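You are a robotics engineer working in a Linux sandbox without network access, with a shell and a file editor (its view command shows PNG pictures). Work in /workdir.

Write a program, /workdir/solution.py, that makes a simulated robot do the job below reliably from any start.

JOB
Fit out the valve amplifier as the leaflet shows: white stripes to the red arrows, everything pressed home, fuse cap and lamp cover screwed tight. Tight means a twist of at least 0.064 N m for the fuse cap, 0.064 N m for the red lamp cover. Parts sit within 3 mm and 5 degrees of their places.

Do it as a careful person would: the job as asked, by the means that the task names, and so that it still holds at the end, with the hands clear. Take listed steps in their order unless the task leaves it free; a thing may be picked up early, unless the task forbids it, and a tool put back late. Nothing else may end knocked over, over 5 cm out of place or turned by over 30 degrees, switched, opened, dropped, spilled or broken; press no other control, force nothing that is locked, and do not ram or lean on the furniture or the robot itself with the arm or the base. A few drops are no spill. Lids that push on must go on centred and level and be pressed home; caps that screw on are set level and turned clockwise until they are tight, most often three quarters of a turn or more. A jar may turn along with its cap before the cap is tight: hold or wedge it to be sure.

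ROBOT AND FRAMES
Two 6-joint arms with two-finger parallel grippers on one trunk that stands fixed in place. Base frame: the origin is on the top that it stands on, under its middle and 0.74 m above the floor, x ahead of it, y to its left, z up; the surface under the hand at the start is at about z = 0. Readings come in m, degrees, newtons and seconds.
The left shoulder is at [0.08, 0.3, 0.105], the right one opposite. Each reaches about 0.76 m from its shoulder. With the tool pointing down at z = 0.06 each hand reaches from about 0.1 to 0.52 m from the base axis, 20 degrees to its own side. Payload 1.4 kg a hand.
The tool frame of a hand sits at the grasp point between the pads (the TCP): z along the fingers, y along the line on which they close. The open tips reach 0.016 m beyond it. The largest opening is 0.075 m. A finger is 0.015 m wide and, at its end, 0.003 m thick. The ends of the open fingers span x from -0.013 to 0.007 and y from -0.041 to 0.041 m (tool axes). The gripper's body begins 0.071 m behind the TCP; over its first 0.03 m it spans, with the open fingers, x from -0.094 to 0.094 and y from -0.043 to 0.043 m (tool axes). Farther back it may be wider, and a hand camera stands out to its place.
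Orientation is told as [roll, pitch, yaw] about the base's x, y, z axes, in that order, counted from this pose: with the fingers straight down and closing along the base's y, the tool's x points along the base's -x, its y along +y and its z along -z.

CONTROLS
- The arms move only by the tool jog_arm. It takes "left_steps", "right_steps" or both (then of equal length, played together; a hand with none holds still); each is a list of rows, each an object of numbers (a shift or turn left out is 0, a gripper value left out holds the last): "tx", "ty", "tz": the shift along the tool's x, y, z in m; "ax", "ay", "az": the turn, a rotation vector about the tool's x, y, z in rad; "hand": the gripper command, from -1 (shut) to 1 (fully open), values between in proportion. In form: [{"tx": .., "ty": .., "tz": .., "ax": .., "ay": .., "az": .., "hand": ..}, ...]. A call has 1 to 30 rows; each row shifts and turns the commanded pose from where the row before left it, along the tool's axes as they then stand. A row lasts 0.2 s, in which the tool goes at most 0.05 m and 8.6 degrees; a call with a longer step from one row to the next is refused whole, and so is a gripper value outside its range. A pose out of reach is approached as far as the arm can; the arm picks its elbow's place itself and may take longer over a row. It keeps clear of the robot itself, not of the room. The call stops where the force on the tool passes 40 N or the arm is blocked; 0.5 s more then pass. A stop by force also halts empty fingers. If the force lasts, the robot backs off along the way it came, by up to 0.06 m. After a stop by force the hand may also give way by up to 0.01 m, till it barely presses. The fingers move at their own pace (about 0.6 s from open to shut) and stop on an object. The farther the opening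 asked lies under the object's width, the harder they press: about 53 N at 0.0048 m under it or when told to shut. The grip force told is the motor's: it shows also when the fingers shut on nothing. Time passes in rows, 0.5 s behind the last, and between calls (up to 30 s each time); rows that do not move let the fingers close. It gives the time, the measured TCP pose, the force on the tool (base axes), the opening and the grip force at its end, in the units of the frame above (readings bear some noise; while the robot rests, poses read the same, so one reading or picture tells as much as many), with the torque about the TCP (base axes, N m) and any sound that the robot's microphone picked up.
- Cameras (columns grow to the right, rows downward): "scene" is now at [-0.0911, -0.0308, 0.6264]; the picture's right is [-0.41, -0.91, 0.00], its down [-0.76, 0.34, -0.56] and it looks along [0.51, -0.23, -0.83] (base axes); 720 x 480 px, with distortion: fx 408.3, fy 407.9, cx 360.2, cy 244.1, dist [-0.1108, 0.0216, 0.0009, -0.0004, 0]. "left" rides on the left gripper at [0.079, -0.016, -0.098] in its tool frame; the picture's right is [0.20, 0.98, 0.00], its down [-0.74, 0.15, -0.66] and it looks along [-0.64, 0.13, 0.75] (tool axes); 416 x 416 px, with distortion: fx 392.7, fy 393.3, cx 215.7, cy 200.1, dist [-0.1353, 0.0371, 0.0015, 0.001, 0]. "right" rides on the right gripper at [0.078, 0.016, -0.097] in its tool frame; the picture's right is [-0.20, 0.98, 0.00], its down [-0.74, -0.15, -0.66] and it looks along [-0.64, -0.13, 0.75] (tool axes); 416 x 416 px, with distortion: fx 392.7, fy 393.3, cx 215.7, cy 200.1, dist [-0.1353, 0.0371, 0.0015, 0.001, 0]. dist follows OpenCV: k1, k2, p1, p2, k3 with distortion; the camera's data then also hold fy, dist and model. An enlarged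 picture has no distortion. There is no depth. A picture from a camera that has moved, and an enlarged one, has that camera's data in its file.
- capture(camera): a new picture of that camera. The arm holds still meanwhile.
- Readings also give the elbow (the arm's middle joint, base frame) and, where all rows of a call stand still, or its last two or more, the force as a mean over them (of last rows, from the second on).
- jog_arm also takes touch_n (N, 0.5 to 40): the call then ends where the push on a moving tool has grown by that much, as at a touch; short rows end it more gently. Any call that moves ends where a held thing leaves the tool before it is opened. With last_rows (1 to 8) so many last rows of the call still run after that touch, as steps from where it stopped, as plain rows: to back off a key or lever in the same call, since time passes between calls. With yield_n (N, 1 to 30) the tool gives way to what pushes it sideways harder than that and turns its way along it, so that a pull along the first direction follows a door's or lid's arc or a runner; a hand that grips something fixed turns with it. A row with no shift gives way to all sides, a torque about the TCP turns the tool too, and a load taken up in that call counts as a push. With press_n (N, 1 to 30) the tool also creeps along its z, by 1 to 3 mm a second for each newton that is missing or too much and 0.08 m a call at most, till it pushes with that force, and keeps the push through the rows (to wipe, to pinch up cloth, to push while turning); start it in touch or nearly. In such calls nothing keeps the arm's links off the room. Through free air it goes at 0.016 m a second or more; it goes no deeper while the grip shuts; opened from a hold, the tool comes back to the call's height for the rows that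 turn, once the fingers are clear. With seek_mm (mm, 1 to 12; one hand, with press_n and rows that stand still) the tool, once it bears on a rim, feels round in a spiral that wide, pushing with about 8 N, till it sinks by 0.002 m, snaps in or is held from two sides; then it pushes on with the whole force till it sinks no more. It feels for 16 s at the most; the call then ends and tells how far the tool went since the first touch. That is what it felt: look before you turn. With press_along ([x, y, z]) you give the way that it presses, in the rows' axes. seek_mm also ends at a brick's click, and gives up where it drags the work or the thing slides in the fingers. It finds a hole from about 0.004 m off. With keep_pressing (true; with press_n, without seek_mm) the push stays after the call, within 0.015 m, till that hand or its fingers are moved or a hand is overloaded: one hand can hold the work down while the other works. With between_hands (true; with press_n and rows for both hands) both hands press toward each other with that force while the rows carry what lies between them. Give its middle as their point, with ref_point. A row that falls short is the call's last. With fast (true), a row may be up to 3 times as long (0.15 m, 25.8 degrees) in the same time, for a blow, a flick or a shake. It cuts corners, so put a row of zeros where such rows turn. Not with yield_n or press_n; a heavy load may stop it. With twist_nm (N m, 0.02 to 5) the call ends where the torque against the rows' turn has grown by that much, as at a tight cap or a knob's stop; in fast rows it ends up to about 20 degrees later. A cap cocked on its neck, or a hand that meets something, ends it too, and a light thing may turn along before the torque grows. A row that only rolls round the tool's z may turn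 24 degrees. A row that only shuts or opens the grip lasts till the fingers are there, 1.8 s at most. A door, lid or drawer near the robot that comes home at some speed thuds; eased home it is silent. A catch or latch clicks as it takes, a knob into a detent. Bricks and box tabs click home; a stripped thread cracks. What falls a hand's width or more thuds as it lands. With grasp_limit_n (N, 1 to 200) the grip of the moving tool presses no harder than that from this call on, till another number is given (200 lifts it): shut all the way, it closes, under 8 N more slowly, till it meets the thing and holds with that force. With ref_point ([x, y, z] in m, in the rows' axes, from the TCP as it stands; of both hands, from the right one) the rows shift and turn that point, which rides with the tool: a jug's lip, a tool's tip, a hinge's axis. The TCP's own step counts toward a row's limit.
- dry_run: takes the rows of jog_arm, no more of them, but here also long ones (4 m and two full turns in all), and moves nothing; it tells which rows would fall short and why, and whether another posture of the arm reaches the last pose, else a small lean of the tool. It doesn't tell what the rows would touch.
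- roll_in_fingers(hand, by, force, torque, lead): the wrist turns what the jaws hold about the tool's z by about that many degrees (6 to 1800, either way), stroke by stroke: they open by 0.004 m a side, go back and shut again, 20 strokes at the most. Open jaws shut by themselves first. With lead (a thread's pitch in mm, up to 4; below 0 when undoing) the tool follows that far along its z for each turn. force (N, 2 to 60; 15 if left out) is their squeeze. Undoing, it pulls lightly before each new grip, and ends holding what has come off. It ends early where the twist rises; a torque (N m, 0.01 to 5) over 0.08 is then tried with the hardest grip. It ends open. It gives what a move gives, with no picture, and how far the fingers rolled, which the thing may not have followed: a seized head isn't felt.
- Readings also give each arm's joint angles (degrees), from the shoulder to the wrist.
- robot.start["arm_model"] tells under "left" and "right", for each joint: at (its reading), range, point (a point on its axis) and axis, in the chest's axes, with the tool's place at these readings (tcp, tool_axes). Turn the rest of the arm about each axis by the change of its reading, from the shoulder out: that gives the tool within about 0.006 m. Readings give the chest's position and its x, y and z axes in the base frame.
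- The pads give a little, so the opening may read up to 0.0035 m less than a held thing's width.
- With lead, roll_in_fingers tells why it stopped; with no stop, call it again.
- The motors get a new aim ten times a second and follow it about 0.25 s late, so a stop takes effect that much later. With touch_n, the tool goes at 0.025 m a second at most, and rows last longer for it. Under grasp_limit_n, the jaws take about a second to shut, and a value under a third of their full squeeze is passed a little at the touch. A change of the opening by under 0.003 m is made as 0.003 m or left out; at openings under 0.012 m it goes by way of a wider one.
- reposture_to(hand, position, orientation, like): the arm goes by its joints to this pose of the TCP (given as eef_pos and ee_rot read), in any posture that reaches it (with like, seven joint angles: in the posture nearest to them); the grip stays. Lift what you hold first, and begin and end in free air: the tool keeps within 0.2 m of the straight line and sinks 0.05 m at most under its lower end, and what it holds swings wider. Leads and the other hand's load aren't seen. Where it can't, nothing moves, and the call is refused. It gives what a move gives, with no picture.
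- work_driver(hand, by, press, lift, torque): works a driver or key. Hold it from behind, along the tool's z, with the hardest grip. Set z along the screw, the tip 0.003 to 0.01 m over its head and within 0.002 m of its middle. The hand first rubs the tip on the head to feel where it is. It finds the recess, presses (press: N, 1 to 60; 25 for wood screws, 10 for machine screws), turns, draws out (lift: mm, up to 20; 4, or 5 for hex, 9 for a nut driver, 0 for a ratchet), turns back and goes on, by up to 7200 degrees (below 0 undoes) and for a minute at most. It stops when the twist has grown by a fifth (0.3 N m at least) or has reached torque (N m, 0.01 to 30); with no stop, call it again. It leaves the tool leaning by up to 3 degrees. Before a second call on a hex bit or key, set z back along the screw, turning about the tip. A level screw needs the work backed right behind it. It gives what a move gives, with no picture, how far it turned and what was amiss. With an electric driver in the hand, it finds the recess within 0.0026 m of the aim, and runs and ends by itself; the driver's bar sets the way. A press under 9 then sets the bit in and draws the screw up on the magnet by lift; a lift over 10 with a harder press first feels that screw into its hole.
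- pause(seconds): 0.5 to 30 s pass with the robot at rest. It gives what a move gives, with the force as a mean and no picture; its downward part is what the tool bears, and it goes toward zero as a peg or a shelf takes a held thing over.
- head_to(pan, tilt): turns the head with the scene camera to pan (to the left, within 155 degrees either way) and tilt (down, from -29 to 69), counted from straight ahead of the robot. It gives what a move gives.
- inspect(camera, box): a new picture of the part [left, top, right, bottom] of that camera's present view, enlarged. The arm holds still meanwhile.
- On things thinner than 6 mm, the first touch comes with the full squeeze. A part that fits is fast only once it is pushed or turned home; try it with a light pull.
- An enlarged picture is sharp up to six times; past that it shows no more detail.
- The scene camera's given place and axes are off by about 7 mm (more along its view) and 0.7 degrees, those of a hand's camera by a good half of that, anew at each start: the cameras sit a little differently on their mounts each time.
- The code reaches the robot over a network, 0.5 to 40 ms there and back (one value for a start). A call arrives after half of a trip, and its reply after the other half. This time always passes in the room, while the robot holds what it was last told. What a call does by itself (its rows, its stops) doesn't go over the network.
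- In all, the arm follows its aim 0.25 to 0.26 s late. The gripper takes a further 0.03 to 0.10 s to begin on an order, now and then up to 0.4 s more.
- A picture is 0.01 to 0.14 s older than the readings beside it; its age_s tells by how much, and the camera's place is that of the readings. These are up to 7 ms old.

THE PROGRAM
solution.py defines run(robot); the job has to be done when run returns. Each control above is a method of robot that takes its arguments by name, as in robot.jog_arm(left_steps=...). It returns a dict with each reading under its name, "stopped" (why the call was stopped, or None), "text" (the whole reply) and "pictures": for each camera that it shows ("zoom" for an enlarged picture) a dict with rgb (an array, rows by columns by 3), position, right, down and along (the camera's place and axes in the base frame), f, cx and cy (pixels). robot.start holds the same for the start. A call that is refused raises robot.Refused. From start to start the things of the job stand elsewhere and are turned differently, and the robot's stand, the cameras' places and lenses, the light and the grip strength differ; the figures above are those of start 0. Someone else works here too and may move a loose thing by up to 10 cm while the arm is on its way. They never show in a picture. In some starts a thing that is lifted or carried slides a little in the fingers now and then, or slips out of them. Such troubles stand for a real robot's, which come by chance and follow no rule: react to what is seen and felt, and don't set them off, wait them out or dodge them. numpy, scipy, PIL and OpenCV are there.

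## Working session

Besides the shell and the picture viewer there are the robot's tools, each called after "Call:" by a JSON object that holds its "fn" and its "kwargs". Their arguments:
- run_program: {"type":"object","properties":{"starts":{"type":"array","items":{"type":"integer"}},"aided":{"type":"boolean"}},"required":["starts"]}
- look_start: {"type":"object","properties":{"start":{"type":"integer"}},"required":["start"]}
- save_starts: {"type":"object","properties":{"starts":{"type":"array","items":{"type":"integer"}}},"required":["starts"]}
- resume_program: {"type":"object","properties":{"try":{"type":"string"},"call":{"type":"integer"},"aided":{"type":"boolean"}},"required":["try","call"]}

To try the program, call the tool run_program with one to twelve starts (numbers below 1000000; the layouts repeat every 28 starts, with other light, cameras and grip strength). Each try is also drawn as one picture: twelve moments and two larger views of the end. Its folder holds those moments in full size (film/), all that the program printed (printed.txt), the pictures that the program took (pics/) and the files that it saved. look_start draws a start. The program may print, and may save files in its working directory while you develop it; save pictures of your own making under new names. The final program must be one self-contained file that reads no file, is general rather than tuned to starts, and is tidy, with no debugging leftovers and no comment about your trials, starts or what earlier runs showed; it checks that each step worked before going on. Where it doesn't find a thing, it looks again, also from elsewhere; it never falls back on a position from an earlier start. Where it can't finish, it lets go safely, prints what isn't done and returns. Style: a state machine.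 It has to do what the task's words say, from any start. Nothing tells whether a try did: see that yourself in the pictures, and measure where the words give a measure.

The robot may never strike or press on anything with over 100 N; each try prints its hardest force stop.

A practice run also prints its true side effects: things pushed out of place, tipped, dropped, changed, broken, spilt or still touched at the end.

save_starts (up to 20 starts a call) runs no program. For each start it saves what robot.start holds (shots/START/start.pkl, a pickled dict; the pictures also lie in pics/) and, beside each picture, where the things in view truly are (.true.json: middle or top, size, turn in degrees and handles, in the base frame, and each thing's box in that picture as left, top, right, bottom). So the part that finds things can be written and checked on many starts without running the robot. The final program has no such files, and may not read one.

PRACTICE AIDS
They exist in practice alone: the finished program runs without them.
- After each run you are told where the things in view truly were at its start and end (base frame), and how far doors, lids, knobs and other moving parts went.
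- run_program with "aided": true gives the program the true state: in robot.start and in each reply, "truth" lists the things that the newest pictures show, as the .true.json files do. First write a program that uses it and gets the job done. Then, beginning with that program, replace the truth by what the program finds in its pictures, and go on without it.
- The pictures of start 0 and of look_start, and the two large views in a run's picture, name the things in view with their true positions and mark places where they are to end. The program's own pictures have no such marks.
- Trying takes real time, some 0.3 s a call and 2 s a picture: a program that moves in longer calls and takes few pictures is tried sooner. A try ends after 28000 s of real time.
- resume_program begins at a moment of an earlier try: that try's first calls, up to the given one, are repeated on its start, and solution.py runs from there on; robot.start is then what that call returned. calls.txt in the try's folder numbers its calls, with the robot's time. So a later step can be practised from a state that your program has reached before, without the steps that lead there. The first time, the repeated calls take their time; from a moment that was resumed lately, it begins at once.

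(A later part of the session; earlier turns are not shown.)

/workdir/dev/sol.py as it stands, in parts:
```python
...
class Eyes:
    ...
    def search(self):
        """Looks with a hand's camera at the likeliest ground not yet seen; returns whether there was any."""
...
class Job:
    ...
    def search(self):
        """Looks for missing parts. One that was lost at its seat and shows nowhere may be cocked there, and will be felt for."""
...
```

```bash
cd /workdir; cat dev/wrap.py
```

```text
"""Dev harness: logs states, saves annotated pictures and a record of looks."""
import sys,time,pickle,warnings,traceback,os; sys.path.insert(0,'/workdir/dev'); warnings.simplefilter('ignore')
import sol
from sol import *
np.set_printoptions(precision=1,suppress=True,linewidth=220)
_f=open('log.txt','w'); _t=time.time(); J=[None]; TR=[[]]; TC=[None]; N=[0]; LIMIT=[1500]
def L(*a): print('%4.0f'%(J[0].rig.reply['clock'] if J[0] else 0),*a,file=_f,flush=True)
def extra(r): return ' | '.join(l for l in r['text'].split('\n') if not l.startswith(('left_','right_','chest','head','clock','left joints','right joints','truth')))
def around(obj,name,after=None,before=None):
    f=getattr(obj,name)
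    def g(*a,**k):
        s=before(*a,**k) if before else None
        r=f(*a,**k)
        if after: after(r,s,*a,**k)
        return r
    setattr(obj,name,g)
def ch(p): return apply(inverse(J[0].bench.chassis),p)*1000
def truth_of(part):
    if TC[0] is None or J[0].bench is None: return None
    G=J[0].bench.chassis@inverse(TC[0]); T=[(apply(G,t['centre']),t) for t in TR[0] if t['name']==part.kind.name and 'centre' in t]
    if not T: return None
    c,t=min(T,key=lambda e:np.linalg.norm(e[0]-part.middle)); return c,wrap(t.get('yaw',0)*DEG+heading(G[:3,0])),t.get('tilt')
def vs(part):
    t=truth_of(part)
    return '' if t is None else 'err %s tyaw %.0f/%.0f ttilt %s'%((part.middle-t[0])*1000,t[1]/DEG,heading(part.frame[:3,0 if part.stands else 2])/DEG,t[2])
def line(im,p,pts,col,closed=False):
    px=p.project(pts)
    if px.min()>-3000: cv2.polylines(im,[np.round((px*2+.5)*16).astype(np.int32)],closed,col,1,cv2.LINE_AA,4)
def outline(im,p,kind,frame,col):
    for h in (0,kind.length) if not kind.stripe else (.002,.014,.033,kind.length):
        line(im,p,apply(frame,kind.radius_at(h)*circle(24)+h*UP),col,True)
    if kind.stripe: line(im,p,apply(frame,[(.0143,0,.012),(.0143,0,.016)]),(0,0,255))
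def shot(tag,sight,part,**k):
    N[0]+=1; p=sight.picture; im=cv2.resize(p.rgb[...,::-1].copy(),None,fx=2,fy=2,interpolation=cv2.INTER_CUBIC)
    outline(im,p,part.kind,part.frame,(0,255,0)); cv2.putText(im,'%d %s %s'%(N[0],tag,part.kind.name),(5,22),0,.7,(0,255,255),2)
    os.makedirs('m',exist_ok=True); cv2.imwrite('m/%03d.jpg'%N[0],im); rig=J[0].rig; B=J[0].bench
    d=dict(p.__dict__); d['rgb']=cv2.imencode('.png',p.rgb)[1]
    pickle.dump(dict(roots=dict(TRUE_ROOTS),tag=tag,pic=d,kind=part.kind.name,frame=part.frame,truth=truth_of(part),gains=J[0].eyes.gains[p.camera],joints={s:rig.joints(s) for s in SIDES},width={s:rig.width(s) for s in SIDES},
      chassis=B.chassis,rack=B.rack,tray=B.tray,leaflet=B.leaflet,parts=[(q.kind.name,q.frame,q.quality,q.fitted) for q in B.parts if q is not part],**k),open('m/%03d.pkl'%N[0],'wb'))
    return '#%d'%N[0]
def harness(robot,steps=None,kinds=None):
    job=Job(robot); J[0]=job; rig=job.rig
    if steps:
        for s in job.seats: s.done=s.step not in steps or bool(kinds and s.kind not in kinds)
    FO=lambda side:np.array(rig.reply[side+'_contact_force'])
    def jogged(side,joints,*a,**k): Q['jog']=np.reshape(joints,(-1,6))
    around(rig,'jog',before=jogged)
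    def called(r,s,control,**k):
        if 'truth' in r and control in('capture','inspect'):
            TR[0]=r['truth']
            for t in r['truth']:
                if t['name']=='amplifier chassis': TC[0]=flat_pose(*t['centre'][:2],(t['yaw']+90)*DEG)@pose(place=(-.0045,.002,0))
        if r.get('stopped') or 'heard' in r['text'] or 'out of reach' in r['text']: L('   !',control,extra(r)[:300])
        if 'out of reach' in r['text'] and control=='jog_arm': L('     rows',np.round(Q['jog'][::3]/DEG).astype(int).tolist())
    around(rig,'call',called)
    for st in State:
        if st is State.DONE: continue
        def make(st,f):
            def g():
                t=time.process_time()
                if rig.reply['clock']>LIMIT[0] and st is State.CHOOSE: L('TIME LIMIT'); return State.FINISH
                if rig.reply['clock']>LIMIT[0]+150: raise RuntimeError('time limit')
                try: r=f()
                except Trouble as e: L('TROUBLE in',st.value,':',e); raise
                B=job.bench; x=''
                if st in(State.SURVEY,State.SEARCH): x=str([k.name for k in KINDS if B.missing(k)])+' unseen %d'%len(job.eyes.unseen)
                if st is State.CHOOSE and r is State.APPROACH: x='=== %s at %s stands %d may_seat %d cost %.1f %s'%(job.part.kind.name,ch(job.part.middle),job.part.stands,job.may_seat,job.pick.cost,job.pick.side)
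                if st is State.CARRY: x='-> %s %s'%('SEAT' if isinstance(job.place,Seat) else 'hole' if isinstance(job.place,Hole) else 'stand' if job.frame[2,2]>.8 else 'lay',ch(job.frame[:3,3]))+' toolz %s'%(rig.tool(job.arms.side)[:3,2]*100)
                L(st.value,'cpu %.1f'%(time.process_time()-t),x); return r
            return g
        setattr(job,st.value,make(st,getattr(job,st.value)))
    def refitted(r,s,sight,bench,part,*a):
        if sight.picture.camera!='scene' and part is job.part: L('   check',shot('check',sight,part,prior=s),'q %.2f'%r,'moved',(part.frame[:3,3]-s[:3,3])*1000,'stripe',int(part.stripe_seen),'or',int(part.oriented),vs(part))
    around(sol,'refit',refitted,lambda sight,bench,part,*a:part.frame.copy())
    def sought(r,s,sight,bench,part,*a):
        if part.frame is not Q.get('refitted'): L('   REFOUND',shot('check',sight,part,prior=s),'q %.2f'%r,'moved',(part.middle-apply(s,part.kind.length/2*UP))*1000,'tilt %.0f'%(np.arccos(part.frame[2,2])/DEG))
    Q={}
    around(sol,'refit',lambda r,s,sight,bench,part,*a:part is job.part and Q.update(refitted=part.frame))
    around(sol,'seek_near',sought,lambda sight,bench,part,*a:part.frame.copy())
    around(Arms,'get_clear',lambda r,s,a,side:L('   GET CLEAR',s,'->',own_arm_gaps(side,rig.joints(side))*1000),lambda a,side:own_arm_gaps(side,rig.joints(side))*1000)
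    _fs=sol.find_stripe
    def held(r,s,sight,part,tool):
        Q.update(held=r)
        if r<.5*part.kind.least: L('   MISTAKEN',shot('hand',sight,part,prior=part.frame,level=None),'q %.2f'%r,vs(part))
    around(sol,'fit_held',held); around(sol,'find_stripe',lambda r,s,*a:Q.update(stripe=r))
    around(Eyes,'register',lambda r,s,*a:Q.update(reg=r))
    around(Bench,'push_chassis',None,lambda b,c:L('   CHASSIS PUSHED',step_between(b.chassis,c)*1000))
    around(Eyes,'give_up',lambda r,s,e,part:L('   GIVE UP',part.kind.name,ch(part.middle)))
    around(rig.calibration,'take_in_level',lambda r,s,p,point,level:L('   level %.1f'%((point[2]-level)*1000),'->',(apply(r,point)-point)*1000))
    def looked(r,s,eyes,target=None,level=None):
        part=eyes.arms.held; d=step_between(s,eyes.arms.grip)
        L('   inhand',shot('hand',r,part,prior=rig.tool(eyes.arms.side)@s,level=level),'q %.2f'%Q['held'],'reg',Q['reg'],'stripe',int(Q.get('stripe',0)),'d',d[:3]*1000,d[3:]/DEG,'foot',ch(part.frame[:3,3]),vs(part))
    around(Eyes,'look_in_hand',looked,lambda eyes,*a,**k:eyes.arms.grip.copy())
    around(Eyes,'find_holder',lambda r,s,eyes,sight,kind,place:L('   holder',ch(r),'d',(r-place)*1000))
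    around(sol,'rack_holes',lambda r,s,*a:Q.update(holes=len(r[0])))
    def racked(r,s,eyes,sight,doubt):
        B=job.bench; c=sight.picture.camera; d=(sight.picture.frame@inverse(s[1]))
        L('   rack',c,'n',Q['holes'],r,'el %.0f'%(np.arcsin(-sight.picture.frame[2,2])/DEG),'d',(B.rack[:2,3]-s[0][:2,3])*1000,'%.1f'%(heading((inverse(s[0])@B.rack)[:3,0])/DEG),'cam moved',(apply(d,B.rack[:3,3])-B.rack[:3,3])*1000,Rotation.from_matrix(d[:3,:3]).as_rotvec()/DEG)
    around(Eyes,'find_rack',racked,lambda eyes,sight,doubt:(job.bench.rack.copy(),sight.picture.frame.copy()))
    around(rig,'push',lambda r,s,side,point,force:L('   push',force,'foot',ch(apply(rig.tool(side),point)),'F',FO(side)))
    around(sol,'pinched',None,lambda *a:sys._getframe(2).f_code.co_name=='take' and L('   take w %.1f'%(rig.width(job.pick.side)*1000),'miss',(rig.tool(job.pick.side)-job.pick.tool)[:3,3]*1000,'F',FO(job.pick.side),'toolz',job.pick.tool[:3,2]*100,'lean %.0f'%(np.arccos(-job.pick.tool[:3,2]@job.part.frame[:3,2])/DEG)))
    around(Hands,'settle_at',lambda r,s,h,tool,*a:rig.reply['clock']-s>2.4 and L('   settled in %.1f s'%(rig.reply['clock']-s),(rig.tool(job.arms.side)-tool)[:3,3]*1000),lambda *a:rig.reply['clock'])
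    around(sol,'fit_near',lambda r,s,sight,*a:Q.update(near=r,sight=sight))
    def tipped(r,s,sight,kind,frame):
        if sys._getframe(2).f_code.co_name=='find_seated':
            L('   tipped fit q %.2f tilt %.0f (plain %.2f)'%(r[1],np.arccos(abs(r[0][2,2]))/DEG,s[1])); Q['near']=r if r[1]>max(s[1]+.15,kind.least) else s
        elif r[1]>kind.least+.1: L('   tipped loose',kind.name,'q %.2f tilt %.0f'%(r[1],np.arccos(abs(r[0][2,2]))/DEG),ch(r[0][:3,3]))
    around(sol,'fit_tipped',tipped,lambda *a:Q.get('near'))
    def confirmed(r,s,eyes,part):
        f,m=Q['near']; x=''; p=Part(part.kind,f.copy())
        if part.kind.stripe: x='stripe %d %.1f'%(_fs(Q['sight'],p),wrap(heading(p.frame[:3,0])-heading(job.bench.chassis[:3,0])-np.pi)/DEG)
        t=truth_of(part)
        if t and part.kind.stripe: x+=' TRUEYAW %.1f'%(wrap(t[1]-heading(job.bench.chassis[:3,0]))/DEG)
        L('   CONFIRM',shot('confirm',Q['sight'],p,prior=part.frame),part.kind.name,'q %.2f'%m,'d',(f[:3,3]-part.frame[:3,3])*1000,'tilt %.1f'%(np.arccos(f[2,2])/DEG),vs(part),x)
    around(Eyes,'find_seated',confirmed)
    foot=lambda:ch(apply(rig.tool(job.arms.side),job.arms.grip[:3,3]))
    around(Hands,'slide_in',lambda r,s,h,place,frame,way:L('   slide',way,'->',r,'foot',foot(),'aim',ch(frame[:3,3])))
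    around(Hands,'lower_in',lambda r,s,h,place,frame,slack:L('   lower ->',r,'foot',foot(),'aim',ch(frame[:3,3])))
    around(Hands,'touch_rim',lambda r,s,h,place,frame:L('   touch_rim ->',r,'foot',foot(),'aim',ch(frame[:3,3])))
    around(Hands,'stir',None,lambda h,frame,height,radius:L('   stir %.1f from'%(radius*1000),foot(),'F',FO(job.arms.side)))
    around(Descent,'hover_at',lambda r,s,d,*a:L('   hover miss',d.miss()*1000))
    around(rig,'twist',lambda r,s,side:L('   twist %.2f'%r,'w %.1f'%(rig.width(side)*1000),'z %.1f'%(rig.tool(side)[2,3]*1000),'F',FO(side)))
    around(rig,'would_reach',lambda r,s,side,tool:r or L('   would not reach',side,own_arm_gaps(side,joints_for(side,tool))*1000))
    return job
def go(job):
    try: job.run()
    except Exception: L(traceback.format_exc()); print('CRASH')
    import resource; L('END real %.0f cpu %.0f rss %d'%(time.time()-_t,time.process_time(),resource.getrusage(0).ru_maxrss//1024))
def inject(job,what,kinds):
    """practice-only faults: what in unseen/stripe/drop/dropmat/dropin"""
    left={k:2 if what=='unseen' else 1 for k in kinds}; rig=job.rig
    def due():
        if job.part and left.get(job.part.kind,0)>0: left[job.part.kind]-=1; L('INJECT',what); return True
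    def drop():
        s=job.arms.side; rig.set_fingers(s,rig.width(s)+.012); rig.call('pause',seconds=1); rig.glide(s,shifted(rig.tool(s),.03*UP)); rig.set_fingers(s,0)
    if what in('unseen','stripe'):
        f=Eyes.find_seated
        def g(e,part):
            r=f(e,part)
            if what=='unseen': return None if due() else r
            if r and r.stripe_seen and rig.latches()>0 and due(): r.frame=r.frame@spun(6*DEG)
            return r
        Eyes.find_seated=g
    elif what=='dropin': around(Hands,'press_home',None,lambda *a:due() and (drop(),job.hands.make_sure_of_hold()))
    elif what=='drop': around(Hands,'insert',None,lambda *a:due() and drop())
    elif what=='dropmat': around(job,'carry',None,lambda *a:due() and (drop(),job.hands.make_sure_of_hold()))
```

```bash
cd /workdir; cat > /tmp/w/hm.py <<'E'
import re,glob,sys,numpy as np
np.set_printoptions(precision=1,suppress=True,linewidth=200)
for f in sorted(glob.glob('runs/%s_start*/log.txt'%sys.argv[1])):
    side=None;D={'left':[],'right':[]}
    for l in open(f):
        m=re.search(r'=== (.*?) at .* (left|right)\s*$',l)
        if m: side=m.group(2)
        m=re.search(r'^\s*(\d+)\s+hover miss \[(.*?)\]',l)
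        if m and side: D[side].append([float(m.group(1))]+[float(x) for x in m.group(2).split()])
    for s in D:
        a=np.array(D[s])
        if len(a)<4: continue
        out=[]
        for t in range(0,3200,400):
            k=(a[:,0]>=t)&(a[:,0]<t+400)
            if k.sum()>=3: out.append('%d:(%.1f %.1f %.1f)'%(t//100,*np.median(a[k,1:],0)))
        print(f[5:17],s[0],' '.join(out))
E
python3 /tmp/w/hm.py 044; python3 /tmp/w/hm.py 042; grep -n '!' runs/044_start105/log.txt | grep -v heard | cut -c1-220
```

```text
044_start100 r 0:(0.1 -0.2 -0.2) 4:(-0.8 -0.1 -0.2) 8:(0.1 0.1 0.4) 12:(-0.2 0.0 0.6) 16:(0.1 0.0 0.1) 20:(0.1 -0.3 0.0)
044_start101 l 0:(-0.2 1.0 -1.5) 4:(-1.6 0.7 -1.4)
044_start101 r 0:(-0.3 0.0 -1.4) 4:(-0.2 -0.2 -0.6) 8:(-0.3 0.2 -0.1) 12:(0.1 0.1 0.1) 16:(-0.2 -0.5 0.7)
044_start103 l 0:(-0.1 -0.2 -0.5) 4:(-0.4 -0.2 -0.1) 8:(-0.1 0.3 -0.1)
044_start103 r 12:(0.2 -0.2 0.4)
044_start104 l 4:(-0.3 -0.4 0.0)
044_start104 r 0:(0.0 0.0 0.3) 4:(-0.3 0.1 -0.7) 8:(0.1 0.2 -0.3) 12:(-0.1 0.0 0.1)
044_start105 l 0:(1.0 0.3 -0.5) 4:(-0.5 0.5 -0.4) 8:(-0.9 0.6 -0.4) 20:(-0.8 -0.6 0.9)
044_start105 r 0:(0.1 0.1 -0.0) 4:(-0.1 -1.0 -1.2) 8:(0.2 0.2 -0.6) 12:(-1.6 -0.7 -1.9) 16:(-2.3 -1.4 -3.6) 20:(-2.7 -0.7 -3.5) 24:(-1.4 -0.9 -4.1)
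044_start107 l 0:(0.0 0.7 0.3) 8:(-0.6 0.5 -1.2) 12:(0.0 -0.7 -2.3) 16:(-0.2 0.2 -3.1) 20:(-0.4 0.4 -0.6) 24:(-0.3 0.4 -4.2)
044_start107 r 4:(0.2 -0.2 0.5) 24:(-0.2 -0.1 -0.3) 28:(-0.1 0.2 0.9)
044_start108 l 0:(-1.1 0.1 -1.0) 4:(-0.6 -0.2 0.0) 8:(-0.2 0.0 0.3) 12:(0.0 0.1 1.5)
044_start108 r 0:(0.2 -0.4 -0.2) 8:(1.7 1.0 0.2) 12:(1.3 1.2 0.4) 16:(0.1 0.1 0.2)
044_start109 l 8:(0.0 -0.7 -0.6)
044_start109 r 0:(-0.2 0.1 -0.6) 4:(-0.4 -0.3 -1.8) 8:(0.0 0.1 -0.4) 12:(-0.2 0.0 -0.2) 16:(-0.1 0.1 -0.8)
044_start110 l 0:(-0.7 -0.7 0.1) 4:(-0.1 -0.2 -0.3)
044_start110 r 4:(-0.1 -0.4 -0.4) 8:(-0.2 0.0 -0.2) 12:(-0.1 -0.2 -0.3)
044_start111 r 0:(0.0 0.2 -0.4) 4:(-0.2 0.2 -0.1) 8:(-0.2 -0.2 -0.4) 12:(-0.2 -0.3 -0.2) 16:(0.2 0.0 0.8)
044_start97/ l 0:(-0.8 0.5 0.1) 4:(-0.9 0.2 -0.8) 8:(-0.6 -1.2 0.5) 12:(0.3 -0.2 0.9)
044_start97/ r 0:(-0.4 -0.0 0.9) 4:(0.4 0.1 1.6) 8:(-0.1 -0.1 0.1)
044_start98/ l 0:(-0.5 -0.2 -1.2) 4:(-0.1 0.2 -0.2)
044_start98/ r 0:(-0.2 -0.2 -1.9) 4:(-0.2 -0.2 -3.6) 8:(0.0 0.1 -1.7) 12:(0.1 0.0 -0.6) 16:(0.1 -0.2 0.3) 20:(0.1 0.1 -0.1)
042_start37/ r 0:(-0.2 -0.1 -0.7) 4:(0.0 0.2 0.7)
042_start46/ l 
042_start46/ r 0:(-0.5 -0.3 -0.8) 4:(-0.1 -0.8 -0.1) 8:(0.0 0.2 0.1) 12:(0.1 0.2 -0.1) 16:(0.0 -0.2 -0.4)
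042_start56/ r 0:(0.0 -0.3 -0.2) 4:(0.0 -0.1 -0.9) 8:(-0.2 -0.2 0.2) 12:(0.1 0.2 -0.3)
042_start57/ l 
042_start57/ r 0:(-0.3 -0.2 -1.2) 4:(-0.2 -0.2 -1.0) 8:(-0.5 -0.2 0.1) 12:(0.1 0.2 0.6) 16:(0.0 0.1 0.1)
042_start58/ l 0:(-0.2 0.0 0.2) 4:(-0.2 -0.3 -0.3) 8:(0.2 -0.1 0.6) 16:(-0.2 -0.7 0.0) 20:(-0.8 -2.0 0.1)
042_start58/ r 12:(0.0 -0.2 0.0) 16:(0.2 0.3 0.5)
042_start62/ r 0:(0.1 0.2 -1.4) 4:(-0.1 -0.7 -2.6) 8:(0.3 -1.1 -3.6) 12:(-0.1 0.2 -0.5) 16:(0.1 0.0 -0.2) 20:(0.2 -0.2 0.6)
042_start63/ r 0:(-0.4 -0.1 -0.3) 4:(-0.3 0.1 0.1) 8:(-0.1 -0.1 0.8) 12:(-0.1 0.3 -0.2)
042_start64/ l 0:(0.2 0.2 0.3) 4:(-0.2 -0.4 -0.7) 8:(0.0 0.1 -0.4) 12:(0.0 0.3 -0.6) 16:(-0.1 -0.1 -3.6)
042_start64/ r 12:(0.7 -0.3 -0.7) 16:(0.5 -0.1 0.5)
042_start66/ l 4:(-0.2 1.1 -2.3)
042_start66/ r 0:(-0.2 -0.1 -1.0) 4:(-0.2 0.3 -0.5) 8:(0.0 -0.2 -0.3) 12:(0.0 -0.2 -0.3) 16:(-0.2 -0.4 -0.9)
298: 602    ! jog_arm stopped in row 1 (left hand): the held thing left the tool; the commanded pose is now the measured one
```

```bash
cd /workdir; for r in 042_start62 044_start98 044_start107; do echo $r; python3 - <<E
import re
out=[];side=None;last=None
for l in open('runs/$r/log.txt'):
    m=re.search(r'^\s*(\d+) .*=== (.*?) at .* (left|right)\s*$',l)
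    if m: side=m.group(3)[0]; kind=m.group(2).split()[-1][:3]; last=None
    m=re.search(r'^\s*(\d+)\s+hover miss \[(.*?)\]',l)
    if m and last is None: last=1; out.append('%s%s:%s%.0f'%(m.group(1),side,kind,float(m.group(2).split()[2])))
    if '!' in l and 'heard' not in l or 'stopped' in l and '!' in l: out.append('<<'+l.split()[0]+' STOP '+l.split('!')[1][8:50].strip()+'>>')
print(' '.join(out))
E
done
```

```text
042_start62
173r:val-2 223l:val-1 252r:val-0 292r:val-3 334l:cap-2 365r:cap1 434r:cap-3 466r:cap-2 499r:cap-4 534r:cap1 572r:val-2 611r:val-2 652r:val-3 685r:val-4 721r:val-3 770r:val-1 805r:val-4 837r:val-1 914r:val-4 963r:val-4 1001r:val2 1042r:val-4 1074r:val-1 1142l:val1 1178r:val-4 1236r:val-4 1280r:val-1 1341r:shi0 1502r:shi-0 1608r:shi-1 1665r:fus-0 1698r:bul0 1732r:cap-0 <<1827 STOP stopped in row 5 (right hand): the held t>> 1873r:cov0 <<1957 STOP stopped in row 5 (right hand): the held t>> <<1967 STOP stopped in row 5 (right hand): the held t>> 1995r:kno-1 2032r:kno1 2077r:kno-1 2134r:kno1
044_start98
97l:val-0 145l:val-2 176r:val1 246l:val-0 285r:val-3 321l:cap-1 <<340 STOP stopped in row 3 (left hand): the held th>> 371r:cap-4 403r:cap-4 433r:cap0 483l:cap-3 516r:cap-6 548r:cap-0 583r:val-6 612l:val-0 643l:val-1 672l:val2 710r:val-4 754l:val2 788r:val1 849r:shi0 1355r:shi1 1627r:shi-2 1686r:fus-0 1721r:bul-0 1752r:cap1 <<1839 STOP stopped in row 5 (right hand): the held t>> 1896r:cov1 <<1985 STOP stopped in row 5 (right hand): the held t>> <<1994 STOP stopped in row 5 (right hand): the held t>> 2018r:kno1 2052r:kno-0 2091r:kno-1 2127r:kno0
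044_start107
149l:val-1 176l:val-3 242l:val1 278l:val1 304l:val0 374l:val0 412r:val1 451r:val1 489r:val-0 530r:val1 560r:val2 632l:cap-1 <<686 STOP stopped in row 3 (left hand): the held th>> 727l:cap1 765r:cap0 797r:cap-0 872l:cap0 908l:cap-1 940l:val-1 975l:val-2 1007l:val-1 1038l:val-0 1097l:val-3 1125l:val-2 1156l:val-1 1178l:val-2 1201l:val-1 1223l:val-1 1249l:val-2 1272l:val-0 1295l:val-2 1320l:val-1 1342l:val-2 1365l:val-2 1389l:val-4 1411l:val-2 1436l:val-3 1461l:val-2 1485l:val-2 1507l:val-4 1532l:val-3 1554l:val-2 1578l:val-2 1604l:val-3 1628l:val-3 1652l:val-3 1679l:val0 1702l:val-5 1724l:val-4 1749l:val-4 1773l:val-4 1797l:val0 1819l:val-4 1846l:val2 1871l:val-4 1896l:val1 1921l:val-0 1953l:val-2 1980l:val1 2044l:val-1 2071l:val-0 2098l:val1 2138l:val-1 2220l:val-5 2324l:shi-0 2445l:shi-4 2530r:shi-1 2603r:fus0 2633r:bul1 2704r:cov-1 <<2801 STOP stopped in row 5 (right hand): the held t>> 2822r:cap-2 2937r:kno1 2978r:kno1 3012r:kno1 3049r:kno2
```

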